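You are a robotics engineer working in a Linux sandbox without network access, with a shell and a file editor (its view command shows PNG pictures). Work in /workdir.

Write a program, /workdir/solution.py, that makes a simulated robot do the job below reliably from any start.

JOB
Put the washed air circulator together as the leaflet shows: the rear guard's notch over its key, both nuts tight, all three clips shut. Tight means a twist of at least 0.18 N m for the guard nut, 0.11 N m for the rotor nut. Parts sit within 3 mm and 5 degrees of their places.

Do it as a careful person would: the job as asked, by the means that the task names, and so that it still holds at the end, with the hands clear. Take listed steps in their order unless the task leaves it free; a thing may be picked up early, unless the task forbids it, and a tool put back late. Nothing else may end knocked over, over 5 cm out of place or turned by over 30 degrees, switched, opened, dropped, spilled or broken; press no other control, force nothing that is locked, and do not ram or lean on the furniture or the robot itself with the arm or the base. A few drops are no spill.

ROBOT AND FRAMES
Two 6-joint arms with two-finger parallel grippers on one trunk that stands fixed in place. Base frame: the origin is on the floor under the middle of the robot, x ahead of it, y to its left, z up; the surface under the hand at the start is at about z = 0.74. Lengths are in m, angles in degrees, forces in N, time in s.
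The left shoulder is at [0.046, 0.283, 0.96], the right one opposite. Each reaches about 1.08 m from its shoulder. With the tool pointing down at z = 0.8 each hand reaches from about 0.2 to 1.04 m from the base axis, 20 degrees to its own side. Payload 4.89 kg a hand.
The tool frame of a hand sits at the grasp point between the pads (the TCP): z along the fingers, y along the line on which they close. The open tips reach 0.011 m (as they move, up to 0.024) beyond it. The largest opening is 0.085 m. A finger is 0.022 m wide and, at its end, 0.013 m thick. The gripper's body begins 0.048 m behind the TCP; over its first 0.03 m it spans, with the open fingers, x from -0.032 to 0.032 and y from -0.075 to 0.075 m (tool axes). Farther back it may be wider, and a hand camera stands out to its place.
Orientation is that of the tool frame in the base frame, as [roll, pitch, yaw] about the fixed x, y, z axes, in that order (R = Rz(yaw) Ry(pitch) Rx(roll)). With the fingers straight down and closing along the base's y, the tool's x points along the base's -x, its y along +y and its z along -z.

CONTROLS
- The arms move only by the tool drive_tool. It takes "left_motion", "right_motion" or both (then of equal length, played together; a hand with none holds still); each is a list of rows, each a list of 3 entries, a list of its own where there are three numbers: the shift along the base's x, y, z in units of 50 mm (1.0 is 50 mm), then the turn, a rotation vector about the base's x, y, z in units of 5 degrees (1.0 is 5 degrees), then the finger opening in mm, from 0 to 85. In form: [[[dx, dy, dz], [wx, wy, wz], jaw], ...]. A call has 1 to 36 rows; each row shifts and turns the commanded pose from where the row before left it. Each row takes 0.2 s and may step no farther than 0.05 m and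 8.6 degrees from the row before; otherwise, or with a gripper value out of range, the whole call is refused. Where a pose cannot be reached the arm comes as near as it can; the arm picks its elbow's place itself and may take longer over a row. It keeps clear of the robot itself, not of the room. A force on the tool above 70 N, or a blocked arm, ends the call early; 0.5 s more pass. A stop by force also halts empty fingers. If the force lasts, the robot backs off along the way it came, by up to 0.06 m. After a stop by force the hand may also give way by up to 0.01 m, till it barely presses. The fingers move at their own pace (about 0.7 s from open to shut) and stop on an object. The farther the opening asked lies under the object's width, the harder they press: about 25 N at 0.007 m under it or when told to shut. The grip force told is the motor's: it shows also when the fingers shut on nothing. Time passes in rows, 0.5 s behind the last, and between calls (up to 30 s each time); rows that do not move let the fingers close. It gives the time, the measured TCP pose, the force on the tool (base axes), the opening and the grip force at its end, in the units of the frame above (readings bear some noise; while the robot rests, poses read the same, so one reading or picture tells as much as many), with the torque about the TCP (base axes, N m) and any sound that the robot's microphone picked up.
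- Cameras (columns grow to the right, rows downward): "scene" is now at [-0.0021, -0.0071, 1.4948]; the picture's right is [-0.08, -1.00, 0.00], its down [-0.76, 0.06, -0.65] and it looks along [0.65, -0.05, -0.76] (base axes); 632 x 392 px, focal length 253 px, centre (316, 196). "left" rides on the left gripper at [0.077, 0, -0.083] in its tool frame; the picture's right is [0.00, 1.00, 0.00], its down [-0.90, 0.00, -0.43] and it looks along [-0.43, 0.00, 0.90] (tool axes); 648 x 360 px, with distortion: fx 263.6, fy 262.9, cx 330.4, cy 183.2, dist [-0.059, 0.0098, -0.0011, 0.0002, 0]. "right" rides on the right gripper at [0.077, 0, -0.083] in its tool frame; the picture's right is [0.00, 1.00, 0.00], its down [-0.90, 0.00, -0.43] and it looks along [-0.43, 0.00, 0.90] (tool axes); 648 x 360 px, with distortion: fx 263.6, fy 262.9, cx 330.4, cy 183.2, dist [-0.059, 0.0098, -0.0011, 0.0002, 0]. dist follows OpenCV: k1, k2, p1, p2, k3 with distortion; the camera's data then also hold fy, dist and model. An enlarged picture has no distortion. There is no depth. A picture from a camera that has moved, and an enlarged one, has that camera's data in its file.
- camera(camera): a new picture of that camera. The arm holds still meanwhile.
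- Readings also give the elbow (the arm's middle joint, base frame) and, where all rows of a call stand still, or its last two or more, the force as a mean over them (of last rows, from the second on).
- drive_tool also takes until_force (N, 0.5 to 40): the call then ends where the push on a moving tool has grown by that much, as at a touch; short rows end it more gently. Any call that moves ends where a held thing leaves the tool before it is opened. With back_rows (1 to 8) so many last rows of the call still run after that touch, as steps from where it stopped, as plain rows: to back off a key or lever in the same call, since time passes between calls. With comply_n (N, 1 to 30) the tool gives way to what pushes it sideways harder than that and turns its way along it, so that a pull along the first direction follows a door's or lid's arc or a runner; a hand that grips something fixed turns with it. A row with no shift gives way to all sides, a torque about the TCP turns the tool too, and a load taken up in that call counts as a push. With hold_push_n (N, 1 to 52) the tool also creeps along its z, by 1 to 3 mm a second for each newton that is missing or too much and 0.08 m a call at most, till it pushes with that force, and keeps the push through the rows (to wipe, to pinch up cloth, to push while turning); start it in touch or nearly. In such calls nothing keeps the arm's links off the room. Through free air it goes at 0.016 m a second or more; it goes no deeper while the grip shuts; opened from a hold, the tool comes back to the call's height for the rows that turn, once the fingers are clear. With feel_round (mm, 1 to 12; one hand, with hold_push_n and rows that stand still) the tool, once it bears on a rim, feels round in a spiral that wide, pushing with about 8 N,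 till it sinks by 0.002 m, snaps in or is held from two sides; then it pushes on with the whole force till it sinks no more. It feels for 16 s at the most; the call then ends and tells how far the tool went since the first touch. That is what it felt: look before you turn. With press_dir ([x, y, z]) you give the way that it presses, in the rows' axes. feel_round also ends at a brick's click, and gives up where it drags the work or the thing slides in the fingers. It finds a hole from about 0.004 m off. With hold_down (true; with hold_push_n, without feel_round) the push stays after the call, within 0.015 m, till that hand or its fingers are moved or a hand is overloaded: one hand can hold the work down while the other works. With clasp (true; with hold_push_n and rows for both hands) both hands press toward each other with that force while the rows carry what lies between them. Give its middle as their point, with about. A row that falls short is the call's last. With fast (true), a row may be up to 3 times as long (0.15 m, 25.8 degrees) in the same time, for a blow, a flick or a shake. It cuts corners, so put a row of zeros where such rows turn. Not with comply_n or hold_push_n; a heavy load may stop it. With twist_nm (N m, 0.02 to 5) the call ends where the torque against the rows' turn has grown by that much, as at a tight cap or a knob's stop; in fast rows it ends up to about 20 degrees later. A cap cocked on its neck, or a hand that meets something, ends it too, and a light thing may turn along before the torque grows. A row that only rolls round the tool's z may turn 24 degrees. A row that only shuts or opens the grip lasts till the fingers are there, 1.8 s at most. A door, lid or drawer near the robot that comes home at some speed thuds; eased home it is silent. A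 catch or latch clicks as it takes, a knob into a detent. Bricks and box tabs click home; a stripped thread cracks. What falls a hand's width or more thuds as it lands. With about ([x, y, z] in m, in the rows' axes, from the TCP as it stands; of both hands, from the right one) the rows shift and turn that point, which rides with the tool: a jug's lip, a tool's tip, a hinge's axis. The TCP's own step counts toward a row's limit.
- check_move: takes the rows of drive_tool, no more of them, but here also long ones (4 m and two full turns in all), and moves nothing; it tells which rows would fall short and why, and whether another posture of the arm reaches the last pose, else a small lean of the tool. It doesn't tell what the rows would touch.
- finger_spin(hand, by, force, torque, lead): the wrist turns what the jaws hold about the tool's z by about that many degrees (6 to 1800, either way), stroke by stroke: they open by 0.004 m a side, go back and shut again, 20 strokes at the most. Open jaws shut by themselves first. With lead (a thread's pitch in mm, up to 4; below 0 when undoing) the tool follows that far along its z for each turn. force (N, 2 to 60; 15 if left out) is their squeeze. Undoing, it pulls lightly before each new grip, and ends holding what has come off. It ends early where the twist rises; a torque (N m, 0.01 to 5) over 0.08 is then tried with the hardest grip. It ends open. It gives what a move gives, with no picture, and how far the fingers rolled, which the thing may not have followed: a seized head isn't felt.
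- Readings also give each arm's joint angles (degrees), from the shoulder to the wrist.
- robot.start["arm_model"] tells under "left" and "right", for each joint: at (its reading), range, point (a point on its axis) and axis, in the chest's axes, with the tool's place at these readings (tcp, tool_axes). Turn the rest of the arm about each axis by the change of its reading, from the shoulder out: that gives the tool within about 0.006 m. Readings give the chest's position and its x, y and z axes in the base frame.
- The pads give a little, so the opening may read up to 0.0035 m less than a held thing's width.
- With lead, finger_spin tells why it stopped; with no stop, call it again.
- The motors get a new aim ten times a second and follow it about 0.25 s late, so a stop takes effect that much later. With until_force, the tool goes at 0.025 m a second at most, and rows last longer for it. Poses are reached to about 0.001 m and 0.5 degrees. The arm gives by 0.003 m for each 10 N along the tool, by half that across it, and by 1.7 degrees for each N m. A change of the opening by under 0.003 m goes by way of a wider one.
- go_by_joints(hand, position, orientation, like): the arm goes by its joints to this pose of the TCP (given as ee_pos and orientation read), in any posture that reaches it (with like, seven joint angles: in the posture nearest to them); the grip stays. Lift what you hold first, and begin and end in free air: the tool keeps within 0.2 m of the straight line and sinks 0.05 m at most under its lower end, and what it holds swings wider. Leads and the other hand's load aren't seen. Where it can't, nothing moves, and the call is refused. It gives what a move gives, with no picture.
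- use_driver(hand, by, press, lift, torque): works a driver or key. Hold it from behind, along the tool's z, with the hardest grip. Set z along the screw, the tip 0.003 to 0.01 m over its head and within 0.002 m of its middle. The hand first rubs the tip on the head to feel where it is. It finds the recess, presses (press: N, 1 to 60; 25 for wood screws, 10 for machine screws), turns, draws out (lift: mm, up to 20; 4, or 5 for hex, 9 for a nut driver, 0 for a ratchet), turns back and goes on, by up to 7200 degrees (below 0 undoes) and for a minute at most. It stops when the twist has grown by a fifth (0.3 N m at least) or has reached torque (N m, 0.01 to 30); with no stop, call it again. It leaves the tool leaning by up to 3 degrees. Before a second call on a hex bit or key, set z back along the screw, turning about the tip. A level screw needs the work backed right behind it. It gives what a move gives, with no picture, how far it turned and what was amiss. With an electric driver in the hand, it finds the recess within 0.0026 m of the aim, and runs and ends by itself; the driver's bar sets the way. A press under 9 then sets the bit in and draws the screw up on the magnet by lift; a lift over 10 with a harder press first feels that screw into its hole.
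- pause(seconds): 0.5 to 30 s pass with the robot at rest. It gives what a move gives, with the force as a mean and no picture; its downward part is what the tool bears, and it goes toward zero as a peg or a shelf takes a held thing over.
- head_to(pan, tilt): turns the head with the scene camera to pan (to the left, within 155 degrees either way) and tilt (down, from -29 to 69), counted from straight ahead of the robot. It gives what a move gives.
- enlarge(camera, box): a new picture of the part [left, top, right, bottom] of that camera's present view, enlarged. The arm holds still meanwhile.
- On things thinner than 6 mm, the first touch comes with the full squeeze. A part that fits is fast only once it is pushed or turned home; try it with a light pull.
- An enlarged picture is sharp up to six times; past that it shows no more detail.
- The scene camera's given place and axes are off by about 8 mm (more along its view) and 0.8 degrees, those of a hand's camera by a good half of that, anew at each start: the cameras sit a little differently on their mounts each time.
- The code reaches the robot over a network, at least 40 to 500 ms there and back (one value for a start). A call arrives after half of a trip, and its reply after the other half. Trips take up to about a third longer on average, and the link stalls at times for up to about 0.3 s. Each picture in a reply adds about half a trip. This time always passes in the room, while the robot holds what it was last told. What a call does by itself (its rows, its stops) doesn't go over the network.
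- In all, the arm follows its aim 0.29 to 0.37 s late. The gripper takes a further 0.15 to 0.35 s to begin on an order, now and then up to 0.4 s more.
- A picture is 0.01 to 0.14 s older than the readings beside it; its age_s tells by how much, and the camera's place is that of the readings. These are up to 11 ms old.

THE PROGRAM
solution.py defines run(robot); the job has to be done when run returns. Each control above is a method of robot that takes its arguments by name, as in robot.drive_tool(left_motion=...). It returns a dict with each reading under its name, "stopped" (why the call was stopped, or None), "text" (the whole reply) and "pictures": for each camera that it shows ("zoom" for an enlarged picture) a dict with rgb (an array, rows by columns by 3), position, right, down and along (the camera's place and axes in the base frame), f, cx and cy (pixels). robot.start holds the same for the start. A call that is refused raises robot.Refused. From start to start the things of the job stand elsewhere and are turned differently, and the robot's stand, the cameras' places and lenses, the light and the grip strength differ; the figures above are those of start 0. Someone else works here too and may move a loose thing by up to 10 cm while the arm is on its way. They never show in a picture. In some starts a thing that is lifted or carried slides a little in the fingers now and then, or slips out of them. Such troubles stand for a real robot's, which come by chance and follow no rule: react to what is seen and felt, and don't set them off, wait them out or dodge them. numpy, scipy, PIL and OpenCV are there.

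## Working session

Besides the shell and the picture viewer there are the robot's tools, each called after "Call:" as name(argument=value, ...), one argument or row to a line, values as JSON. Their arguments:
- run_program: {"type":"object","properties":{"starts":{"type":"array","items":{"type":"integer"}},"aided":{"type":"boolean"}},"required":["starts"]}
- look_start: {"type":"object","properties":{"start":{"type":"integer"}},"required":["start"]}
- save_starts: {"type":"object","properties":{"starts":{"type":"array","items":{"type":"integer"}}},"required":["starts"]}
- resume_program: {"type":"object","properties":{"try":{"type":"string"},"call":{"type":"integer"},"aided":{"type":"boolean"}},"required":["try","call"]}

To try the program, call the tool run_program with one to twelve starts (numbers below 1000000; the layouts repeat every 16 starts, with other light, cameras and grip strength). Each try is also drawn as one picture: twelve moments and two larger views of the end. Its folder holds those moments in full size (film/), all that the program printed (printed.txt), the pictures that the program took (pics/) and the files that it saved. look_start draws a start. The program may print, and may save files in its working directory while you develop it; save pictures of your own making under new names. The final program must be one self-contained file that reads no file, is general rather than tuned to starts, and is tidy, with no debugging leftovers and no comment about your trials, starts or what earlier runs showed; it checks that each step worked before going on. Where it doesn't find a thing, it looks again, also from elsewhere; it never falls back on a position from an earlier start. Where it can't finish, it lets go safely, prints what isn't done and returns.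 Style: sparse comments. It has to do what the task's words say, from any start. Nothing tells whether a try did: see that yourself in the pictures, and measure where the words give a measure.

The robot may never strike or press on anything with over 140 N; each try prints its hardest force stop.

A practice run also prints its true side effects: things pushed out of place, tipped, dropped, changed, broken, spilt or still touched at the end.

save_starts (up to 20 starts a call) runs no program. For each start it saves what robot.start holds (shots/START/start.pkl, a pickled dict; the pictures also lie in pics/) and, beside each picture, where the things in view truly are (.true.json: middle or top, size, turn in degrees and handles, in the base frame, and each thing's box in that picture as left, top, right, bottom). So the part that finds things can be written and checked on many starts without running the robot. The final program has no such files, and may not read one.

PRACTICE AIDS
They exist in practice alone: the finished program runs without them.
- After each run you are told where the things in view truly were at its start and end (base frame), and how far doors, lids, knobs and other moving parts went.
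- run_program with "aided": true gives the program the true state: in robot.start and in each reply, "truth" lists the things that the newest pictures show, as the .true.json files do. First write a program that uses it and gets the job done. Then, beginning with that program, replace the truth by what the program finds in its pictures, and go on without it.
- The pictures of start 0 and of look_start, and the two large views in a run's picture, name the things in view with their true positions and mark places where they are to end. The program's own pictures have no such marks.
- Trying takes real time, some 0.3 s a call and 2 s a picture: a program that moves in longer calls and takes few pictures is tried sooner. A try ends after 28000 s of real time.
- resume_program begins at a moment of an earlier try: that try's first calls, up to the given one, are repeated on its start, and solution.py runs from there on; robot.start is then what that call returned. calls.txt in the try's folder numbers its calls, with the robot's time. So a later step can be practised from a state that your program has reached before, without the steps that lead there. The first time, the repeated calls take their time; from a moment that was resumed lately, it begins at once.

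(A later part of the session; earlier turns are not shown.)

```bash
cd /workdir; ls; wc -l src/*; cat src/a_base.py src/b_vision.py
```

```text
build.py
data
dev
fl.sh
lg.sh
mont.py
pics
runs
shots
solution.py
src
src_v1
src_v2
start0
sum.sh
   84 src/a_base.py
  329 src/b_vision.py
  273 src/c_arm.py
  356 src/d_parts.py
  620 src/e_job.py
 1662 total
"""Assembles the air circulator: rear guard, guard nut, rotor, rotor nut, front guard, clips."""
import contextlib
import itertools

import cv2
import numpy as np
from scipy import ndimage
from scipy.spatial.transform import Rotation

TABLE = 0.74
UP = np.array([0.0, 0.0, 1.0])
TOOL_DOWN = np.diag([-1.0, 1.0, -1.0])


class Trouble(Exception):
    """A step did not work."""


# ---------------------------------------------------------------- geometry

def turn(vector):
    return Rotation.from_rotvec(vector).as_matrix()


def spin(degrees):
    return turn(np.multiply.outer(np.radians(degrees), UP))


def radial(degrees):
    a = np.radians(degrees)
    return np.stack([np.cos(a), np.sin(a), np.zeros_like(a)], -1)


def bearing(v):
    return np.degrees(np.arctan2(v[..., 1], v[..., 0]))


def wrap(degrees, period=360.0):
    return (degrees + period / 2) % period - period / 2


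def norm(v):
    return np.linalg.norm(v, axis=-1)


def unit(v):
    return v / np.maximum(norm(v), 1e-9)[..., None]


def dot(a, b):
    return (a * b).sum(-1)


def grid(*axes):
    return np.array(list(itertools.product(*axes)), float).T


def tool_axes(yaw, lean=0.0, toward=0.0):
    """Fingers down and turned by yaw, then tipped by lean so that they point toward a bearing."""
    yaw, lean, toward = np.broadcast_arrays(yaw, lean, toward)
    return turn(np.radians(lean)[..., None] * radial(toward - 90.0)) @ spin(yaw) @ TOOL_DOWN


def tipping(axis):
    """Rotation vector that takes the vertical to this axis."""
    side = np.cross(UP, axis)
    return unit(side) * np.arctan2(norm(side), axis[2])


def angle_between(a, b):
    return np.degrees(np.arccos(np.clip(((a * b).sum((-1, -2)) - 1) / 2, -1, 1)))


def tilt_of(axes):
    return np.degrees(np.arccos(np.clip(axes[2, 2], -1, 1)))


def yaw_of(axes):
    return bearing((turn(-tipping(axes[:, 2])) @ axes)[:, 0])


def fingertip(gap):
    """How far the fingertips reach beyond the TCP at this opening."""
    return np.interp(gap, [0.028, 0.044, 0.065, 0.085], [0.0237, 0.022, 0.018, 0.011])
# ---------------------------------------------------------------- cameras

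def ramp(value, low, high):
    return np.clip((value - low) / (high - low), 0, 1)


def box_corners(xs, ys, zs):
    return grid(xs, ys, zs).T


def finger_hulls(gap):
    """Convex pieces of both fingers in the tool frame."""
    tip, h = fingertip(gap), gap / 2
    knuckle = box_corners((-0.014, 0.014), (h + 0.002, h + 0.024), (tip - 0.056, tip - 0.04))
    hulls = [box_corners((-0.0115, 0.0115), (h - 0.0005, h + 0.008), (tip - 0.04, tip + 0.0005)),
             box_corners((-0.008, 0.008), (h, h + 0.014), (tip - 0.045, tip - 0.003)),
             np.vstack([knuckle, box_corners((-0.02, 0.02), (0.008, 0.03), (-0.075,))]),
             box_corners((-0.008, 0.008), (h + 0.01, h + 0.04), (tip - 0.06, tip - 0.04)),
             box_corners((-0.012, 0.012), (0.045, 0.08), (-0.075, -0.04))]
    return hulls + [hull * [1, -1, 1] for hull in hulls]


class Camera:
    """A hand's camera, with the correction of its mount and the colour in which it sees the table."""

    def __init__(self, arm, picture):
        self.arm, self.first = arm, picture
        self.fix = np.zeros(6)
        self.grey = None
        axes = Rotation.from_matrix(np.array([picture[k] for k in ("right", "down", "along")]).T).as_matrix()
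        self.mount_p = arm.R.T @ (picture["position"] - arm.p)
        self.mount_R = arm.R.T @ axes

    def shoot(self):
        name = self.arm.name
        return View(self, self.arm.robot.camera(camera=name)["pictures"][name])

    def enlarge(self, points):
        """An enlarged picture that holds these points."""
        arm = self.arm
        axes = arm.R @ self.mount_R
        here = dict(self.first, position=arm.p + arm.R @ self.mount_p,
                    right=axes[:, 0], down=axes[:, 1], along=axes[:, 2])
        uv = View(self, here).project(points)
        size = np.array(self.first["rgb"].shape[1::-1])
        low = np.clip(uv.min(0), 0, size - 40)
        high = np.clip(uv.max(0), low + 40, size)
        box = [int(v) for v in (*low, *high)]
        return View(self, arm.robot.enlarge(camera=arm.name, box=box)["pictures"]["zoom"])


class View:
    """One picture with the place it was taken from."""

    def __init__(self, camera, picture):
        self.camera, self.rgb, self.gap = camera, np.asarray(picture["rgb"]), camera.arm.gap
        self.axes = Rotation.from_matrix(np.array([picture[k] for k in ("right", "down", "along")]).T).as_matrix()
        self.position = np.array(picture["position"], float)
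        self.tool_R = self.axes @ camera.mount_R.T
        self.tool_p = self.position - self.tool_R @ camera.mount_p
        self.focal = np.array([picture["f"], picture.get("fy", picture["f"])])
        self.centre = np.array([picture["cx"], picture["cy"]]) - 0.5
        self.dist = picture.get("dist")
        self.layers = {}

    def pose(self, fix=None):
        fix = self.camera.fix if fix is None else fix
        return self.position + self.axes @ fix[:3], self.axes @ turn(fix[3:])

    def project(self, points, fix=None):
        position, axes = self.pose(fix)
        q = (points - position) @ axes
        n = q[..., :2] / np.maximum(q[..., 2:], 0.005)
        if self.dist is not None:
            k1, k2, p1, p2, k3 = self.dist
            x, y = n[..., 0], n[..., 1]
            r = np.minimum(x * x + y * y, 3.0)
            n = n * (1 + r * (k1 + r * (k2 + r * k3)))[..., None]
            n = n + (r < 3.0)[..., None] * np.stack([2 * p1 * x * y + p2 * (r + 2 * x * x),
                                                     p1 * (r + 2 * y * y) + 2 * p2 * x * y], -1)
        return self.centre + self.focal * n

    def covered(self, hulls):
        """Mask of the pixels that these convex bodies hide."""
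        mask = np.zeros(self.rgb.shape[:2], np.uint8)
        position, axes = self.pose()
        for hull in hulls:
            ends = hull[:, None] + (hull[None] - hull[:, None]) * np.linspace(0, 0.5, 4)[:, None, None, None]
            points = ends.reshape(-1, 3) if len(hull) <= 16 else hull
            points = points[(points - position) @ axes[:, 2] > 0.01]
            if len(points) > 2:
                uv = np.clip(self.project(points), -5000, 5000).astype(np.int32)
                cv2.fillConvexPoly(mask, cv2.convexHull(uv), 1)
        return mask

    def hide(self, hulls):
        self.layers["open"] = self.layer("open") * (1 - self.covered(hulls))
        return self

    def layer(self, name):
        if name not in self.layers:
            self.layers[name] = self._layer(name).astype(np.float32)
        return self.layers[name]

    def _layer(self, name):
        if name == "open":
            return 1 - self.covered([self.tool_p + h @ self.tool_R.T for h in finger_hulls(self.gap)])
        if name == "colour":
            grey = self.camera.grey
            return cv2.GaussianBlur(self.rgb.astype(np.float32), (0, 0), 0.6) / grey
        if name.startswith("not "):
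            return 1 - self.layer(name[4:])
        red, green, blue = self.layer("colour").transpose(2, 0, 1)
        light = (red + green + blue) / 3
        if name == "light":
            return light
        if name == "shade":
            return np.log(light + 0.1) * -0.7
        if name == "green":
            return green - red
        if name == "red":
            return (red - blue) / (light + 0.3)
        if name == "cream":
            return 3 * np.minimum(self.layer("red"), 0.3 - self.layer("red")).clip(-0.1, 0.12) + 0.4 * light
        cool, warm = (green - red) / (light + 0.1), (red - blue) / (light + 0.1)
        if name == "teal":
            return ramp(cool, 0.12, 0.25)
        if name == "orange":
            return ramp(warm, 0.35, 0.55)
        if name == "white":
            return ramp(light, 1.08, 1.3) * ramp(warm, 0.45, 0.3) * ramp(cool, 0.25, 0.12)
        if name == "dark":
            return ramp(light, 0.85, 0.55) * ramp(np.hypot(cool, warm), 0.25, 0.15)
        return ramp(np.hypot(cool, warm), 0.13, 0.07) * ramp(light, 0.45, 0.6) * ramp(light, 1.45, 1.25)

    def sample(self, image, uv):
        """Values at these pixels; NaN outside the picture."""
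        if isinstance(image, str):
            image = self.layer(image)
        flat = uv.reshape(-1, 2)
        values = ndimage.map_coordinates(image, [flat[:, 1], flat[:, 0]], order=1, cval=np.nan)
        return values.reshape(uv.shape[:-1])

    def seen(self, name, points):
        """Values of a layer at these points; NaN where the fingers or the frame hide them."""
        uv = self.project(points)
        return np.where(self.sample("open", uv) > 0.99, self.sample(name, uv), np.nan)


# ---------------------------------------------------------------- searching the table

def disc(inner, outer, z):
    points = grid(*[np.arange(-outer, outer + 1e-6, max(outer / 40, 0.001))] * 2, [z]).T
    reach = norm(points[:, :2])
    return points[(reach >= inner) & (reach <= outer)]


class Chart:
    """What several views show together on level planes over the table."""

    def __init__(self, views, hidden=(), cell=0.004, centre=(0.8, 0.0), half=(0.64, 0.8)):
        self.views, self.cell = views, cell
        xs, ys = (c + np.arange(-h, h, cell) for c, h in zip(centre, half))
        self.xy = np.stack(np.meshgrid(xs, ys, indexing="ij"), -1)
        self.open = [v.layer("open") * (1 - v.covered(hidden)) for v in views]
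        self.planes, self.maps = {}, {}

    def plane(self, name, z):
        """The mean of a layer on the plane z above the table, and where some view sees that plane."""
        z = round(z, 3)
        if z not in self.maps:
            points = np.dstack([self.xy, np.full(self.xy.shape[:2], TABLE + z)])
            uvs = [v.project(points).astype(np.float32) for v in self.views]
            weights = [cv2.remap(free, uv, None, cv2.INTER_LINEAR) for free, uv in zip(self.open, uvs)]
            self.maps[z] = uvs, weights
        if (name, z) not in self.planes:
            uvs, weights = self.maps[z]
            total = sum(w * cv2.remap(v.layer(name), uv, None, cv2.INTER_LINEAR)
                        for v, uv, w in zip(self.views, uvs, weights))
            cover = sum(weights)
            self.planes[name, z] = total / np.maximum(cover, 1), np.minimum(cover, 1)
        return self.planes[name, z]

    def score(self, template, yaw=0.0):
        """For each place, how well the template's patches (layer, points, floor, full) show there."""
        score = 1.0
        for name, points, floor, full in template:
            cells = np.round((points @ spin(yaw).T)[:, :2] / self.cell).astype(int)
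            half = abs(cells).max()
            kernel = np.zeros((2 * half + 1,) * 2, np.float32)
            np.add.at(kernel, tuple((cells + half).T), 1 / len(cells))
            value, cover = (cv2.filter2D(m, -1, kernel, borderType=cv2.BORDER_CONSTANT)
                            for m in self.plane(name, points[0, 2]))
            score = score * (floor + (1 - floor) * np.clip(value / np.maximum(cover, 0.5) / full, 0, 1))
        return score

    def peaks(self, score, count=3, apart=0.04):
        """The best places as (score, point on the table)."""
        score, found = cv2.GaussianBlur(score, (0, 0), 1), []
        for _ in range(count):
            cell = np.unravel_index(score.argmax(), score.shape)
            near = norm(self.xy - self.xy[cell]) < apart
            top = near & (score >= 0.9 * score[cell])
            found.append((score[cell], np.append(self.xy[top].mean(0), TABLE)))
            score[near] = 0
        return found


# ---------------------------------------------------------------- fitting outlines

class Edge:
    """An outline of a part. Of each sample's alternatives the outermost shows; the layer falls across it."""

    def __init__(self, points, outward, layer, reach=1.0, weight=1.0, either_way=False):
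        self.points, self.outward = points, outward
        self.along, self.round = np.cross(UP, outward), True
        self.layer, self.reach, self.weight, self.either_way = layer, reach, weight, either_way


def ring(profile, layer, inner=False, samples=72, **kwargs):
    out = radial(np.arange(samples) * 360.0 / samples)
    points = np.stack([r * out + z * UP for r, z in profile], 1)
    return Edge(points, -out if inner else out, layer, **kwargs)


def strip(corners, layer, turns=(0,), spacing=0.003, thick=0.0, **kwargs):
    """Straight edges through corners that run anticlockwise round the part, repeated at these turns."""
    corners, points, along = np.array(corners, float), [], []
    for a, b in zip(corners, corners[1:]):
        n = max(1, round(norm(b - a) / spacing))
        points.append(a + np.outer((np.arange(n) + 0.5) / n, b - a))
        along.append(np.tile(unit(b - a), (n, 1)))
    points, along = (np.vstack([np.vstack(v) @ spin(t).T for t in turns]) for v in (points, along))
    edge = Edge(np.stack([points, points + thick * UP], 1), unit(np.cross(along, UP)), layer, **kwargs)
    edge.along, edge.round = along, False
    return edge


def silhouette(view, edge, p, R, fix=None):
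    """The edge's samples as the view shows them: model points, pixels, normals and pixels per metre."""
    points = p + edge.points @ R.T
    uv = view.project(points, fix)
    along = unit(view.project(points[:, 0] + 1e-4 * edge.along @ R.T, fix) - uv[:, 0])
    normal = along[:, ::-1] * [1, -1]
    normal *= np.sign(dot(view.project(points[:, 0] + 1e-4 * edge.outward @ R.T, fix) - uv[:, 0], normal))[:, None]
    index = np.arange(len(uv)), dot(uv, normal[:, None]).argmax(1)
    scale = view.focal[0] / np.maximum((points[index] - view.position) @ view.axes[:, 2], 0.02)
    return edge.points[index], uv[index], normal, scale


def sweep(view, edges, p, R, places, axes, blur=0.0005):
    """Of these poses near (p, R), the one at which the outlines show best."""
    total = np.zeros(len(places))
    for edge in edges:
        own, _, normal, scale = silhouette(view, edge, p, R)
        sigma = max(1.0, blur * np.median(scale))
        smooth = cv2.GaussianBlur(view.layer(edge.layer), (0, 0), sigma)
        smooth[cv2.erode(view.layer("open"), np.ones((5, 5))) < 1] = np.nan
        uv = view.project(places[:, None] + own @ axes.swapaxes(-1, -2))
        fall = view.sample(smooth, uv - sigma * normal) - view.sample(smooth, uv + sigma * normal)
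        fall = np.nan_to_num(abs(fall) if edge.either_way else fall)
        total += edge.weight * np.tanh(fall / 0.12).sum(1)
    best = total.argmax()
    return places[best], axes[best]


def trace(view, edge, p, R, reach, fix=None):
    """Seeks the edge near its expected place: model points, found pixels, normals per metre, and found flags."""
    own, uv, normal, scale = silhouette(view, edge, p, R, fix)
    along = normal[:, ::-1] * [1, -1]
    span = max(2.5, min(reach, edge.reach) * np.median(scale))
    blur = max(1.0, span / 8)
    offsets = np.arange(-span - 2 * blur, span + 2 * blur, 0.5)
    line = uv[:, None] + normal[:, None] * offsets[:, None]
    values = sum(view.sample(edge.layer, line + s * along[:, None]) for s in (-1.5, 0, 1.5)) / 3
    values[~(view.sample("open", line) > 0.99)] = np.nan
    fall = -ndimage.gaussian_filter1d(values, 2 * blur, axis=1, order=1, truncate=2.0) * 5 * blur
    visible = ~np.isnan(fall[:, len(offsets) // 2])
    fall = np.nan_to_num(abs(fall) if edge.either_way else fall, nan=9.0)
    peak = (fall[:, 1:-1] >= fall[:, :-2]) & (fall[:, 1:-1] >= fall[:, 2:]) & (fall[:, 1:-1] < 9)
    rank = np.where(peak & (abs(offsets[1:-1]) <= span), fall[:, 1:-1] * (1 - 0.4 * (offsets[1:-1] / span) ** 2), 0)
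    i, j = np.arange(len(uv)), rank.argmax(1) + 1
    before, top, after = fall[i, j - 1], fall[i, j], fall[i, j + 1]
    shift = offsets[j] + 0.25 * (before - after) / np.minimum(before - 2 * top + after, -1e-9)
    found = rank.max(1) > 0.05
    return own[visible], (uv + normal * shift[:, None])[visible], (normal / scale[:, None])[visible], found[visible]


ON_TABLE = np.array([0.02, 0.02, 1e-5, 1e-4, 1e-4, 0.3])
LEVEL = np.array([0.01, 0.01, 0.01, 1e-4, 1e-4, 0.3])
LOOSE = np.array([0.01, 0.01, 0.01, 0.2, 0.2, 0.3])
MOUNT_DOUBT = np.array([0.004, 0.004, 0.006, 0.008, 0.008, 0.008])


def fit(views, edges, p, R, doubt=ON_TABLE, reach=0.008, finest=0.0012, frame=np.eye(3), calibrate=False):
    """Fits a part's pose, and on request the camera's mount, to its outlines.

    Returns the pose, the share of each edge that was found where expected, and the mount's correction.
    """
    x = np.zeros(12)
    x[6:] = views[0].camera.fix
    spread = np.r_[doubt, MOUNT_DOUBT]
    free = np.arange(12 if calibrate else 6)

    def state(x, edge=None):
        turning = x[3:6] * [1, 1, not (edge and edge.round)]
        return p + frame @ x[:3], turn(frame @ turning) @ R, x[6:] if calibrate else None

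    def miss_of(x, view, edge, own, uv, normal, _):
        q, A, fix = state(x, edge)
        return dot(view.project(q + own @ A.T, fix) - uv, normal)

    def misses(x, traces):
        return [miss_of(x, *traced) for traced in traces]

    for window in [w for w in (0.016, 0.008, 0.008, 0.004, 0.003, 0.002, 0.0012, 0.0012) if finest <= w <= reach]:
        traces = [(v, e, *trace(v, e, *state(x, e)[:2], window, state(x)[2])) for v in views for e in edges]
        weight = np.concatenate([e.weight * found * (1.0 if window <= e.reach else 0.1)
                                 for _, e, _, _, _, found in traces])
        for _ in range(4):
            miss = np.concatenate(misses(x, traces))
            slope = np.stack([(np.concatenate(misses(x + 1e-6 * np.eye(12)[k], traces)) - miss) / 1e-6
                              for k in free], 1)
            w = weight / (1 + (miss / (0.25 * window)) ** 2) / 0.001 ** 2
            normal = slope.T @ (w[:, None] * slope) + np.diag(spread[free] ** -2.0)
            x[free] -= np.linalg.solve(normal, slope.T @ (w * miss) + x[free] / spread[free] ** 2)
    hits = [(t[1], t[5] & (abs(m) < 0.0007)) for t, m in zip(traces, misses(x, traces))]
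    shares = [sum(h.sum() for f, h in hits if f is e) / max(sum(len(h) for f, h in hits if f is e), 12) for e in edges]
    return *state(x)[:2], np.array(shares), x[6:]
```

```bash
cd /workdir; cat src/c_arm.py
```

```text
# ---------------------------------------------------------------- arms

def finger_balls(gap):
    tip, half = fingertip(gap), gap / 2
    balls = [(x, half + 0.0065, tip - z, 0.007) for x in (-0.005, 0.005) for z in (0.007, 0.018, 0.03)]
    balls += [(0.0, half + 0.014, tip - 0.045, 0.016), (0.0, half / 2 + 0.025, tip - 0.06, 0.018),
              (0.0, 0.067, -0.038, 0.012)]
    return np.array(balls + [(x, -y, z, r) for x, y, z, r in balls])


HAND_BALLS = np.array(
    [(x, y, -0.066, 0.02) for x in (-0.014, 0.014) for y in (-0.055, -0.025, 0.0, 0.025, 0.055)]
    + [(0.0, 0.0, -z, 0.043) for z in (0.1, 0.135, 0.17, 0.21, 0.26)]
    + [(x, y, z, 0.027) for x in (-0.022, 0.022) for y in (-0.024, 0.024) for z in (-0.1, -0.13)]
    + [(-0.034, 0.0, -0.095, 0.028), (0.082, 0.0, -0.094, 0.03), (0.055, 0.0, -0.125, 0.025)])


class Arm:
    """One arm: readings, reach, clearance and guarded moves."""

    def __init__(self, robot, name, room):
        self.robot, self.name, self.room = robot, name, room
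        self.side = 1 if name == "left" else -1
        start = robot.start
        self.base = np.add(start["chest position"], start["arm_model"][name]["point"][0])
        self.load = None
        self.read(start)
        self.aim = self.p, self.R
        self.jaw = min(85.0, 1000 * self.gap)
        self.camera = Camera(self, start["pictures"][name])

    def read(self, reply):
        self.p = np.array(reply[self.name + "_ee_pos"], float)
        self.R = Rotation.from_euler("xyz", reply[self.name + "_orientation"], degrees=True).as_matrix()
        self.gap = reply[self.name + "_finger_gap"]
        self.force = np.array(reply.get(self.name + "_mean force", reply[self.name + "_force"]), float)
        self.stopped = reply["stopped"]
        if self.load:
            p, R = self.load.in_hand
            self.load.p, self.load.R = self.p + self.R @ p, self.R @ R
        return reply

    def take(self, part):
        """From here on the part's pose follows the hand."""
        self.load = part
        part.in_hand = self.R.T @ (part.p - self.p), self.R.T @ part.R

    def leave(self):
        self.load.in_hand = None
        self.load = None

    def holding(self, p, R):
        """The tool's pose that gives the load this pose."""
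        own_p, own_R = self.load.in_hand
        axes = R @ own_R.T
        return p - axes @ own_p, axes

    def heading(self, point):
        d = point - self.base
        return bearing(d) + self.side * np.degrees(np.arcsin(np.clip(0.1333 / norm(d[..., :2]), -1, 1)))

    def posture(self, p, R):
        """Spare reach, wrist roll, and balls (centres, radii) round the forearm and wrist."""
        z = R[..., 2]
        wrist = p - 0.242 * z
        heading = self.heading(wrist)
        ahead, out = radial(heading), self.side * radial(heading + 90.0)
        link = unit(np.cross(z, out * self.side))
        knuckle = wrist - 0.0997 * link
        end = knuckle + 0.1333 * out
        span = end - self.base
        length = norm(span)
        rise = np.arctan2(span[..., 2], dot(span, ahead))
        rise = rise + np.arccos(np.clip((length ** 2 + 0.425 ** 2 - 0.392 ** 2) / (0.85 * length), -1, 1))
        elbow = self.base + 0.425 * (ahead * np.cos(rise)[..., None] + UP * np.sin(rise)[..., None])
        roll = np.degrees(np.arctan2(dot(np.cross(link, R[..., 0]), z), -dot(link, R[..., 0])))
        balls = [end + (elbow - end) * t for t in np.linspace(0, 0.9, 7)]
        balls += [end + 0.025 * out, end - 0.06 * out, knuckle - 0.025 * link, knuckle + 0.04 * link]
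        return 0.817 - length, roll, np.stack(balls, -2), np.full(len(balls), 0.048)

    def clearance(self, p, R, gap=None, touching=(), with_load=True):
        """Least distance to the room. Fingers and load may touch the table and the things named."""
        _, _, centres, radii = self.posture(p, R)

        def placed(balls):
            return p[..., None, :] + np.einsum("...ij,nj->...ni", R, balls[:, :3])

        skip = [self.load] if self.load else []
        least = self.room.clearance(np.concatenate([centres, placed(HAND_BALLS)], -2),
                                    np.r_[radii, HAND_BALLS[:, 3]], skip)
        front = finger_balls(self.gap if gap is None else gap)
        if self.load and with_load:
            front = np.vstack([front, self.load.balls_in_hand()])
        near = self.room.clearance(placed(front), front[:, 3], skip + list(touching), table=not touching)
        return np.minimum(least, near)

    def cost(self, p, R, need=0.004, **kwargs):
        """How awkward these poses are; infinite where out of reach or too near to something."""
        spare, roll, _, _ = self.posture(p, R)
        room = self.clearance(p, R, **kwargs)
        cost = 1500 * np.maximum(0.03 - spare, 0) + 800 * np.maximum(0.025 - room, 0)
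        cost = cost + 0.02 * abs(roll) + 0.5 * np.maximum(abs(roll) - 150, 0)
        return np.where((spare > 0.004) & (abs(roll) < 168) & (room > need), cost, np.inf)

    def _angles(self, p, R):
        """Lean as a rotation vector, and yaw unwrapped to suit the wrist's roll."""
        lean = tipping(-R[:, 2])
        yaw = bearing(-(turn(-lean) @ R)[:, 0])
        about = self.heading(p - 0.242 * R[:, 2]) + self.posture(p, R)[1]
        return lean, about + wrap(yaw - about)

    def line(self, start, goal, step=0.04, ease=False):
        (p0, R0), (p1, R1) = start, goal
        (lean0, yaw0), (lean1, yaw1) = self._angles(p0, R0), self._angles(p1, R1)
        swing = abs(yaw1 - yaw0) + np.degrees(norm(lean1 - lean0))
        rows = max(norm(p1 - p0) / step, swing / 8.0, 1e-3)
        n = int(np.ceil(rows * (1.3 if ease and rows > 1 else 1.0)))
        t = np.arange(1, n + 1) / n
        if ease:
            t = t - 0.28 * np.sin(2 * np.pi * t) / (2 * np.pi)
        axes = turn(lean0 + np.outer(t, lean1 - lean0)) @ spin(yaw0 + t * (yaw1 - yaw0)) @ TOOL_DOWN
        return p0 + np.outer(t, p1 - p0), axes

    def _rows(self, points, axes):
        shifts = np.diff(np.vstack([self.aim[0], points]), axis=0) / 0.05
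        before = np.concatenate([self.aim[1][None], axes[:-1]])
        turns = Rotation.from_matrix(axes @ before.transpose(0, 2, 1)).as_rotvec(degrees=True) / 5
        return [[s.tolist(), w.tolist(), self.jaw] for s, w in zip(shifts, turns)]

    def still(self, rows):
        return [[[0, 0, 0], [0, 0, 0], self.jaw]] * rows

    def drive(self, rows, **options):
        for i in range(0, len(rows), 36):
            self.read(self.robot.drive_tool(**{self.name + "_motion": rows[i:i + 36]}, **options))
            if self.stopped:
                self.aim = self.p, self.R
                break
        return not self.stopped

    def follow(self, points, axes, settle=0, **options):
        """Rows count from the commanded pose, about which the measured one scatters."""
        done = self.drive(self._rows(points, axes) + self.still(settle), **options)
        trust = 0.15 if done and norm(self.p - points[-1]) < 0.007 and angle_between(self.R, axes[-1]) < 3 else 1.0
        off = Rotation.from_matrix(self.R @ axes[-1].T).as_rotvec()
        self.aim = points[-1] + trust * (self.p - points[-1]), turn(trust * off) @ axes[-1]
        return done

    def move(self, p, R=None, step=0.03, settle=0, **options):
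        """Straight move; False if something stopped it."""
        goal = (np.array(p, float), self.aim[1] if R is None else R)
        return self.follow(*self.line(self.aim, goal, step, not options), settle, **options)

    def feel_in(self):
        self.drive(self.still(3), hold_push_n=6, feel_round=3, press_dir=[0, 0, -1])
        self.aim = self.p, self.R

    def spin(self, **options):
        """True if the twist rose to the torque asked for."""
        self.read(self.robot.finger_spin(hand=self.name, **options))
        self.aim = self.p, self.R
        return "rose to the torque" in (self.stopped or "")

    def holds(self):
        return self.gap > self.load.width - 0.004

    def feel(self):
        self.drive(self.still(5))
        return self.force

    def grip(self, jaw):
        self.jaw = float(jaw)
        self.drive(self.still(1))

    def _raised(self, p, R, height):
        via = np.array([p[0], p[1], max(p[2], height)])
        while self.posture(via, R)[0] < 0.01 and norm(via - self.base) > 0.4:
            via = via - 0.005 * radial(bearing(via - self.base))
        return via if via[2] > p[2] else p, R

    def _advance(self, start, goal, need):
        """The last clear pose within reach on the straight way from start; the goal itself if all is clear."""
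        points, axes = self.line(start, goal, 0.012)
        spare, roll, _, _ = self.posture(points, axes)
        least = min(0.002, self.posture(*self.aim)[0] - 0.001)
        good = np.cumprod((spare > least) & (abs(roll) < 173) & (self.clearance(points, axes) >= need(points))).sum()
        return goal if good == len(points) else (points[good - 1], axes[good - 1]) if good else start

    def _is_clear(self, way, need):
        return all(self._advance(a, b, need) is b for a, b in zip(way, way[1:]))

    def _plain_ways(self, start, goal):
        yield [start, goal]
        for back in (0.0, 0.08):
            ends = [(p - back * R[:, 2], R) for p, R in (start, goal)]
            for height in np.arange(TABLE + 0.1, TABLE + 0.52, 0.04):
                way = [start, ends[0], *(self._raised(*end, height) for end in ends), ends[1], goal]
                yield [start] + [b for a, b in zip(way, way[1:]) if b is goal or norm(b[0] - a[0]) > 1e-6]

    def _winding_ways(self, start, goal, need):
        """Ways through two random trees that grow from both ends."""
        random = np.random.default_rng(0)
        trees = [[start]], [[goal]]
        for i in range(240):
            tree = trees[i % 2]
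            branch = tree[random.integers(len(tree))]
            aim = branch[-1][0] + random.normal(0.04 * UP, 0.06), turn(random.normal(0, 0.15, 3)) @ branch[0][1]
            tip = self._advance(branch[-1], aim, need)
            if norm(tip[0] - branch[-1][0]) > 0.01:
                tree.append(branch + [tip])
                other = max(trees[1 - i % 2], key=lambda b: 2 * b[-1][0][2] - norm(b[-1][0] - tip[0]))
                if self._is_clear([tip, other[-1]], need):
                    way = tree[-1] + other[::-1]
                    yield self._shortened(way[::-1] if i % 2 else way, need)

    def _shortened(self, way, need):
        if len(way) < 3:
            return way
        far = next((k for k in range(len(way) - 1, 1, -1) if self._is_clear([way[0], way[k]], need)), 1)
        return way[:1] + self._shortened(way[far:], need)

    def route(self, p, R):
        """Poses along a way to this pose that keeps clear of the room, the more so the farther from its ends."""
        start, goal = self.aim, (p, R)
        if self.posture(p, R)[0] < 0:
            raise Trouble(f"the {self.name} arm does not reach so far")
        ends = [(end[0], self.clearance(*end) - 0.002) for end in (start, goal)]
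        for margin in (0.022, 0.014, 0.008):
            def need(points, margin=margin):
                near = [room + 12 * margin * np.maximum(norm(points - end) - 0.012, 0) for end, room in ends]
                return np.minimum(margin, np.minimum(*near))

            for way in itertools.chain(self._plain_ways(start, goal), self._winding_ways(start, goal, need)):
                if self._is_clear(way, need):
                    return way
        raise Trouble(f"there is no clear way for the {self.name} arm")

    def travel(self, p, R, jaw=None, settle=1):
        if jaw is not None:
            self.jaw = float(jaw)
        way, legs = self.route(np.array(p, float), R), []
        for leg in zip(way, way[1:]):
            room = self.clearance(*self.line(*leg, 0.012)).min()
            legs.append(self.line(*leg, np.clip(room, 0.012, 0.025 if self.load else 0.045), True))
        if not self.follow(*map(np.concatenate, zip(*legs)), settle):
            raise Trouble(f"the {self.name} arm was stopped: {self.stopped}")

    def lift(self, rise):
        """Raises the load off the table, slantwise where that keeps the hand clearer."""
        slant, way = grid((0, 0.25, 0.5, 0.75, 1), range(0, 360, 30))
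        points = self.p + np.multiply.outer((0.25, 0.5, 0.75, 1), rise * (UP + slant[:, None] * radial(way)))
        axes = np.broadcast_to(self.R, points.shape + (3,))
        room = np.minimum(self.clearance(points, axes, touching=[self.load]), 0.015).mean(0)
        best = (room - 0.002 * slant - (self.posture(points[-1], axes[-1])[0] < 0.002)).argmax()
        return self.move(points[-1, best], step=0.012, settle=1)

    def park(self):
        p = self.base + [0.36, 0.0, TABLE + 0.44 - self.base[2]]
        if norm(self.p - p) > 0.02:
            self.travel(p, tool_axes(0.0), jaw=85, settle=0)

    def sight(self, target, spot, yaws=range(-180, 180, 30), leans=range(0, 56, 5), ways=(-60, -30, 0, 30, 60)):
        """Cheapest pose that brings the target to this spot of the tool frame, with its cost; a load stays level."""
        yaw, lean, toward = grid(yaws, leans, ways)
        heading = self.heading(target)
        R = tool_axes(heading + yaw, lean, heading + toward)
        if self.load:
            R = R @ TOOL_DOWN @ self.load.in_hand[1].T
        p = target - R @ spot
        cost = self.cost(p, R, need=0.015) + lean + 0.01 * abs(toward) + 0.04 * angle_between(R, self.R)
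        cost = cost + 25 * self.room.blockers(p + R @ self.camera.mount_p, target)
        best = cost.argmin()
        return cost[best], p[best], R[best]
```

```bash
cd /workdir; cat src/d_parts.py
```

```text
# ---------------------------------------------------------------- the things on the table

GUARD_SEAT = 0.105
SHAFT_TOP = 0.169
CLIP_TURNS = (0, 120, 240)
CLIP_HINGE = np.array([0.096, 0.0, 0.036])
CLIP_SHAPE = [box_corners((-0.001, 0.0235), (-0.0075, 0.0075), (-0.002, 0.001)),
              box_corners((0.013, 0.0155), (-0.0075, 0.0075), (0.0, 0.009))]
BLADE = np.array([(18.1, -32.0, 3.6), (24.6, -41.7, 3.3), (36.5, -50.3, 3.7), (51.4, -48.2, 4.8), (64.9, -34.5, 6.7),
                  (70.3, -21.5, 8.9), (73.2, -6.9, 11.1), (69.7, 10.2, 13.7), (59.8, 17.4, 14.6),
                  (46.1, 13.9, 14.8), (27.3, 5.0, 14.9)]) / 1000


def sector(radii, bearings, z):
    r, a = grid(radii, bearings)
    return r[:, None] * radial(a) + z * UP


def thrice(points):
    return np.vstack([points @ spin(t).T for t in CLIP_TURNS])


class Thing:
    """A thing's pose (the middle of its underside) and its shape as upright cylinders (x, y, radius, low, high)."""
    name = ""
    solids = ()
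    edges = ()
    template = ()
    marks = ()
    proof = ()

    def __init__(self):
        self.p, self.R = None, np.eye(3)
        self.in_hand = None
        self.blocked = []
        solids = np.array(self.solids)
        self.radius, self.height = (norm(solids[:, :2]) + solids[:, 2]).max(), solids[:, 4].max()

    @property
    def yaw(self):
        return yaw_of(self.R)

    @contextlib.contextmanager
    def imagined_at(self, p, R):
        kept, self.p, self.R = (self.p, self.R), p, R
        yield
        self.p, self.R = kept

    def distance(self, points):
        q = ((points - self.p) @ self.R)[..., None, :]
        solids = np.array(self.solids)
        side = norm(q[..., :2] - solids[:, :2]) - solids[:, 2]
        above = np.maximum(solids[:, 3] - q[..., 2], q[..., 2] - solids[:, 4])
        outside = np.hypot(np.maximum(side, 0), np.maximum(above, 0))
        return (outside + np.minimum(np.maximum(side, above), 0)).min(-1)

    def hulls(self, margin=0.0):
        out = radial(np.arange(0, 360, 20.0))
        return [self.p + np.vstack([(x, y, z) + (r + margin) * out for z in (low, high)]) @ self.R.T
                for x, y, r, low, high in self.solids]

    def balls_in_hand(self):
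        p, R = self.in_hand
        balls = []
        for x, y, r, low, high in self.solids:
            size = min(r, (high - low) / 2)
            rim = (r - size) * radial(np.arange(0, 360, 24.0 if r > 0.04 else 90.0)) + (x, y, (low + high) / 2)
            balls.append(np.c_[p + rim @ R.T, np.full(len(rim), size)])
        return np.vstack(balls)

    def outline(self, margin=0.008):
        return np.vstack(self.hulls(margin) + [h + margin * UP for h in self.hulls()])

    def find_turn(self, views, swing=180.0):
        """Turns the model, by swing at most, to where its marks show best."""
        if not self.marks:
            return
        turns = spin(np.arange(-swing, swing + 0.1, 1.5))
        total = 0
        for weight, layer, points in self.marks:
            places = self.p + points @ (self.R @ turns).swapaxes(1, 2)
            values = np.hstack([view.seen(layer, places) for view in views])
            seen = np.maximum(np.isfinite(values).sum(1), 0.3 * values.shape[1])
            total = total + weight * np.nansum(values, 1) / seen
        self.R = self.R @ turns[ndimage.gaussian_filter1d(total, 1.5).argmax()]

    def gauge(self, view, play, doubt, frame=np.eye(3), pivot=None, swing=15.0):
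        """Refines the pose from a close view; False, with the pose unchanged, if the thing isn't there.

        play gives how far the thing may have shifted along the frame's axes and turned about them at the pivot.
        """
        p, R = self.p, self.R
        pivot = p if pivot is None else pivot
        steps = [0.001] * 3 + [0.0015 / self.radius] * 3
        moves = grid(*[step * np.arange(-round(x / step), round(x / step) + 1) for x, step in zip(play, steps)]).T
        turns = turn(moves[:, 3:] @ frame.T)
        swept = sweep(view, self.edges, p, R, pivot + moves[:, :3] @ frame.T + turns @ (p - pivot), turns @ R)
        for (self.p, self.R), reach in ((swept, 0.004), ((p, R), 0.016)):
            self.find_turn([view], swing)
            self.p, self.R, shares, _ = fit([view], self.edges, self.p, self.R, doubt, reach, frame=frame)
            if shares[:len(self.proof)] @ self.proof >= 1:
                return True
        self.p, self.R = p, R
        return False


class Part(Thing):
    """A thing to be mounted. Heights are those of its underside above the table."""
    width = grip_low = entry = rest = seat = 0.0
    home = None
    turns = np.arange(0.0, 360.0, 10.0)
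    fan_doubt = LOOSE
    hold_play = (0.006, 0, 0.01, 0, 0.25, 0)
    hold_doubt = np.array([0.005, 0.001, 0.005, 0.01, 0.05, 0.05])

    @property
    def jaw(self):
        return 1000 * self.width + 18

    def grips(self):
        """Tool poses in the part's frame, and how much each is disliked."""
        lean, yaw = grid(range(0, 51, 5), (0, 180))
        R = tool_axes(yaw, lean, 0.0)
        shift, angle = np.minimum(0.0004 * lean, 0.006), np.radians(lean)
        tip = np.c_[shift * np.cos(angle), 0 * lean, self.grip_low + 0.011 * np.sin(angle)]
        return tip - fingertip(self.width) * R[..., 2], R, lean


class Motor(Thing):
    """Its x axis points to the key."""
    name = "motor"
    solids = [(0, 0, 0.075, 0, 0.02), (0, 0, 0.05, 0, 0.106), (0, 0, 0.014, 0.106, SHAFT_TOP)]
    boss = [(0.0139, 0.1061), (0.0135, 0.1227)]
    edges = [ring([(0.0739, 0.002), (0.075, 0.0132)], "green"), ring(boss, "not green"),
             ring([(0.007, 0.128)], "light", samples=36, reach=0.002)]
    proof = (1.0, 1.0)
    key = strip([(0.0148, -0.0026, 0.1055), (0.019, -0.0026, 0.1055), (0.019, 0.0026, 0.1055),
                 (0.0148, 0.0026, 0.1055)], "red", spacing=0.0008, thick=0.002, reach=0.003)
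    template = [("teal", disc(0, 0.07, 0.012), 0, 1), ("teal", disc(0.02, 0.036, 0.105), 0, 1),
                ("not teal", disc(0.085, 0.11, 0.0), 0, 1)]
    spot = np.array([0.0, 0.0, 0.16])

    def find_key(self, views):
        turns = spin(np.arange(0.0, 360.0, 1.5))
        places = self.p + sector((0.0155, 0.017, 0.0185), (-7, -3.5, 0, 3.5, 7), 0.1065) @ turns.swapaxes(1, 2)
        R = turns[sum(np.nansum(view.seen("orange", places), 1) for view in views).argmax()]
        facing = [v for v in views if abs(wrap(bearing(v.position - self.p) - yaw_of(R))) < 115]
        if not facing:
            return False
        _, self.R, shares, _ = fit(facing, [self.key], self.p, R, ON_TABLE * [0.005, 0.005, 1, 1, 1, 1], 0.003)
        return shares[0] > 0.4


class RearGuard(Part):
    """Its x axis points to the notch and to one clip."""
    name = "rear guard"
    solids = [(0, 0, 0.092, 0.014, 0.042), (0, 0, 0.066, 0, 0.014)]
    solids += [(-0.096, y, 0.017, 0.031, 0.04) for y in (-0.01, 0.01)]
    solids += [(*0.107 * radial(t)[:2], 0.016, 0.032, 0.048) for t in CLIP_TURNS]
    rim = [ring([(0.0913, 0.0343), (0.0918, 0.0423)], "light"),
           ring([(0.0861, 0.0355), (0.0856, 0.0391), (0.089, 0.042)], "light", inner=True, reach=0.003, weight=0.5)]
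    plate = [ring([(0.0392, 0.0025), (0.0398, 0.0039)], "light"),
             ring([(0.0166, 0.002), (0.0145, 0.0038)], "light", inner=True, samples=48, reach=0.004)]
    clips = [strip([(a, y, 0.0355), (b, y, 0.0355)], "shade", CLIP_TURNS, 0.0012, 0.0025, reach=0.004)
             for a, b, y in ((0.101, 0.11, -0.0075), (0.11, 0.101, 0.0075))]
    edges = rim + plate + clips
    template = [("white", disc(0.018, 0.038, 0.003), 0, 0.9), ("white", disc(0.084, 0.092, 0.04), 0.1, 0.5),
                ("not white", disc(0.048, 0.075, 0.02), 0, 0.8), ("plain", disc(0.1, 0.115, 0.02), 0.1, 0.7)]
    marks = [(2, "dark", thrice(sector((0.1, 0.103, 0.108, 0.114), (-3, 0, 3), 0.038))),
             (-2, "dark", thrice(sector((0.1, 0.103, 0.108, 0.114), (-10, -8, 8, 10), 0.038))),
             (1, "teal", sector((0.104, 0.106, 0.108), np.arange(172, 189, 2), 0.035)),
             (-1, "teal", sector((0.097, 0.1, 0.114, 0.117), np.arange(174, 187, 2), 0.035)),
             (-1, "white", sector((0.0165, 0.018), (-6, 0, 6), 0.002))]
    on_motor = [("white", disc(0.084, 0.092, 0.146), 0, 0.5), ("teal", disc(0.05, 0.07, 0.012), 0, 0.5),
                ("not white", disc(0.1, 0.115, 0.146), 0.1, 0.8)]
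    spot = np.array([0.01, 0.0, 0.21])
    proof = (1.2, 0.5)
    width, entry, rest, seat = 0.0065, 0.125, GUARD_SEAT, GUARD_SEAT
    turns = np.zeros(1)
    hold_play = (0, 0, 0.004, 0.3, 0.12, 0)
    hold_doubt = LOOSE

    def grips(self):
        """The rim is pinched between the clips and the handle, with the fingers along the basket's wall."""
        at, flip = grid([a for a in range(0, 360, 6) if abs(wrap(a, 120)) >= 24 and abs(a - 180) >= 30], (90, -90))
        R = tool_axes(at + flip, 18.0, at + 180)
        return 0.088 * radial(at) + 0.0385 * UP - 0.006 * R[..., 2], R, 0.2 * (60 - abs(wrap(at, 120)))

    def follow_clips(self, view, swing):
        self.find_turn([view], swing)
        self.R = fit([view], self.clips, self.p, self.R, ON_TABLE * [0.005, 0.005, 1, 1, 1, 1], 0.003)[1]

    def clip_swing(self, views, angle):
        """How far the clip at this angle is swung up, by its dark silhouette: 0 is open, 90 is shut."""
        def match(swing):
            hulls = [self.p + (CLIP_HINGE + piece @ turn([0, np.radians(swing), 0])) @ (self.R @ spin(angle)).T
                     for piece in CLIP_SHAPE]
            return sum((v.covered(hulls) * (v.layer("dark") - 0.5) * v.layer("open")).sum() / v.focal[0] ** 2
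                       for v in views)

        return max(range(0, 91, 10), key=match)

    def is_hooked(self, view, angle):
        """Whether the dark hook of this clip lies over the front guard's light flange."""
        hook, beside = (view.seen("light", self.p + sector((0.0885, 0.089), np.add(angle, turns), 0.049) @ self.R.T)
                        for turns in ((-2, -1, 0, 1, 2), (-10, -9, -8, 8, 9, 10)))
        if np.isnan(hook).mean() > 0.5 or np.isnan(beside).all():
            raise Trouble("a clip is hidden")
        return np.nanmedian(hook) < 0.7 * np.nanmedian(beside)


class GuardNut(Part):
    name = "guard nut"
    solids = [(0, 0, 0.0235, 0, 0.015)]
    edges = [ring([(0.0227, 0.015)], "shade", either_way=True),
             ring([(0.01455, 0.015)], "shade", inner=True, either_way=True),
             ring([(0.0231, 0.0), (0.0229, 0.015)], "shade", weight=0.5)]
    template = [("dark", disc(0, 0.021, 0.008), 0, 0.8), ("not dark", disc(0.032, 0.045, 0.0), 0, 1),
                ("plain", disc(0.032, 0.05, 0.0), 0, 0.9)]
    spot = np.array([0.0, 0.0, 0.1])
    proof = (0.7, 1.0)
    width, grip_low = 0.045, 0.0045
    pitch, twist = 1.5, 0.21
    fan_doubt = LEVEL
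    entry, rest, seat = 0.125, 0.1165, 0.1085


class Rotor(Part):
    name = "rotor"
    solids = [(0, 0, 0.073, 0, 0.016), (0, 0, 0.018, 0, 0.028)]
    edges = [strip(BLADE, "red", CLIP_TURNS),
             ring([(0.0044, 0.028)], "light", inner=True, samples=24, reach=0.003, weight=2)]
    template = [("orange", disc(0, 0.022, 0.018), 0, 0.9), ("orange", disc(0.035, 0.068, 0.01), 0, 0.5),
                ("not orange", disc(0.08, 0.1, 0.01), 0, 1), ("plain", disc(0.08, 0.1, 0.0), 0.2, 0.8)]
    marks = [(1, "orange", thrice(sector((0.035, 0.05, 0.06), np.arange(-52, 13, 4), 0.01))),
             (-1, "orange", thrice(sector((0.035, 0.05, 0.06), np.arange(22, 57, 4), 0.01)))]
    spot = np.array([0.0, 0.0, 0.12])
    proof = (1.8,)
    width, grip_low = 0.0352, 0.017
    entry, rest, seat = SHAFT_TOP, 0.128, 0.128


class RotorNut(Part):
    name = "rotor nut"
    solids = [(0, 0, 0.0145, 0, 0.021)]
    edges = [ring([(0.014, 0.0003), (0.0138, 0.0171), (0.0116, 0.0206)], "cream")]
    template = [("white", disc(0, 0.012, 0.016), 0, 0.7), ("not white", disc(0.022, 0.034, 0.016), 0, 1),
                ("plain", disc(0.025, 0.042, 0.0), 0, 0.9)]
    spot = np.array([0.0, 0.0, 0.1])
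    proof = (1.5,)
    width, grip_low = 0.0275, 0.006
    pitch, twist = 1.25, 0.15
    fan_doubt = LEVEL
    hold_play = (0, 0, 0.006, 0, 0, 0)
    hold_doubt = np.array([0.0003, 0.001, 0.005, 1e-4, 1e-4, 0.05])
    entry, rest, seat = SHAFT_TOP, 0.1638, 0.156


class FrontGuard(Part):
    name = "front guard"
    solids = [(0, 0, 0.092, 0, 0.022), (0, 0, 0.078, 0.02, 0.044), (0, 0, 0.022, 0.044, 0.059)]
    edges = [ring([(0.0904, 0.005), (0.0917, 0.0111)], "light", reach=0.004),
             ring([(0.0219, 0.0443), (0.0216, 0.0562), (0.0194, 0.059)], "green")]
    template = [("teal", disc(0, 0.018, 0.056), 0, 0.8), ("not teal", disc(0.032, 0.06, 0.05), 0, 1),
                ("white", disc(0.082, 0.091, 0.012), 0.1, 0.5), ("not white", disc(0.1, 0.115, 0.01), 0.1, 0.8)]
    spot = np.array([0.005, 0.0, 0.16])
    proof = (1.0, 1.0)
    width, grip_low = 0.0424, 0.047
    entry, rest, seat = 0.147, 0.1413, 0.1413


def on_board(across, up):
    """Points of the leaflet's leaning face."""
    x, v = grid(across, up)
    return np.c_[x, 0.505 * v, 0.863 * v]


class Leaflet(Thing):
    """Its origin is the middle of its lower front edge; y points to its back."""
    name = "leaflet"
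    solids = [(0, 0.1, 0.235, 0, 0.265)]
    home = None
    corners = np.vstack([box_corners((-0.21, 0.21), (0, 0.193), (0,)),
                         box_corners((-0.21, 0.21), (0.155, 0.193), (0.265,))])
    edges = [strip(on_board((-0.21, 0.21), (0.002,)), "light", spacing=0.01),
             strip(on_board((0.21,), (0.002, 0.3)), "light", spacing=0.01),
             strip(on_board((-0.21,), (0.3, 0.002)), "light", spacing=0.01)]
    across = np.arange(-0.2, 0.201, 0.02)
    template = [("white", on_board(across, (0.012,)), 0, 0.7),
                ("white", on_board(across, (0.135,)), 0.2, 0.6),
                ("plain", box_corners(across, (-0.015, -0.03), (0,)), 0, 0.8),
                ("not white", box_corners((-0.235, -0.25), (0, 0.015), (0.01,)), 0.2, 1),
                ("not white", box_corners((0.235, 0.25), (0, 0.015), (0.01,)), 0.2, 1),
                ("teal", on_board((-0.17, -0.157, -0.144), (0.166,)), 0.2, 0.6),
                ("teal", on_board((0.03, 0.045, 0.06), (0.038,)), 0.2, 0.6)]

    def distance(self, points):
        x, y, z = np.moveaxis((points - self.p) @ self.R, -1, 0)
        section = np.max([0.505 * z - 0.863 * y, -y, y - 0.193, z - 0.265], 0)
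        end = abs(x) - 0.21
        return np.hypot(np.maximum(section, 0), np.maximum(end, 0)) + np.minimum(np.maximum(section, end), 0)

    def hulls(self, margin=0.0):
        grown = self.corners + margin * np.sign(self.corners - [0, 0.1, 0]) * [1, 0.3, 1]
        return [self.p + grown @ self.R.T]

    def locate(self, views):
        chart = Chart(views, cell=0.01)
        score, yaw = max((chart.score(self.template, yaw).max(), yaw) for yaw in range(0, 360, 4))
        if score < 0.12:
            return False
        _, p = chart.peaks(chart.score(self.template, yaw), 1)[0]
        self.p, self.R = fit(views, self.edges, p, spin(yaw), reach=0.016, finest=0.004)[:2]
        return True

    def grips(self):
        """Tool poses that pinch the middle of the top edge."""
        R = self.R @ tool_axes(np.array([0.0, 180.0]), 30.0, -90.0)
        return np.tile(self.p + self.R @ [0.0, 0.147, 0.252], (2, 1)), R


class Room:
    """The table and what is known to stand on it."""

    def __init__(self):
        self.things = []

    def placed(self, skip=()):
        return [t for t in self.things if t.p is not None and t.in_hand is None and t not in skip]

    def clearance(self, centres, radii, skip=(), table=True):
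        distance = centres[..., 2] - TABLE if table else np.ones(centres.shape[:-1])
        for thing in self.placed(skip):
            distance = np.minimum(distance, thing.distance(centres))
        return (distance - radii).min(-1)

    def blockers(self, eyes, target):
        """How many things lie between each eye and the target, other than those at the target itself."""
        points = target + (eyes - target)[:, None] * np.linspace(0.1, 1, 19)[:, None]
        return sum(t.distance(points).min(1) < 0.012 for t in self.placed() if t.distance(target) > 0.012)


def table_colour(views, centre):
    """The commonest colour on the table round this point."""
    pixels = []
    for view in views:
        uv = view.project(centre + disc(0.09, 0.15, -centre[2] + TABLE)[::5])
        column, row = uv[view.sample("open", uv) > 0.99].astype(int).T
        pixels.append(view.rgb[row, column])
    pixels = np.vstack(pixels).astype(float)
    colour = np.median(pixels, 0)
    for _ in range(4):
        colour = np.median(pixels[norm(pixels / colour - 1) <= np.percentile(norm(pixels / colour - 1), 60)], 0)
    return colour.astype(np.float32)
```

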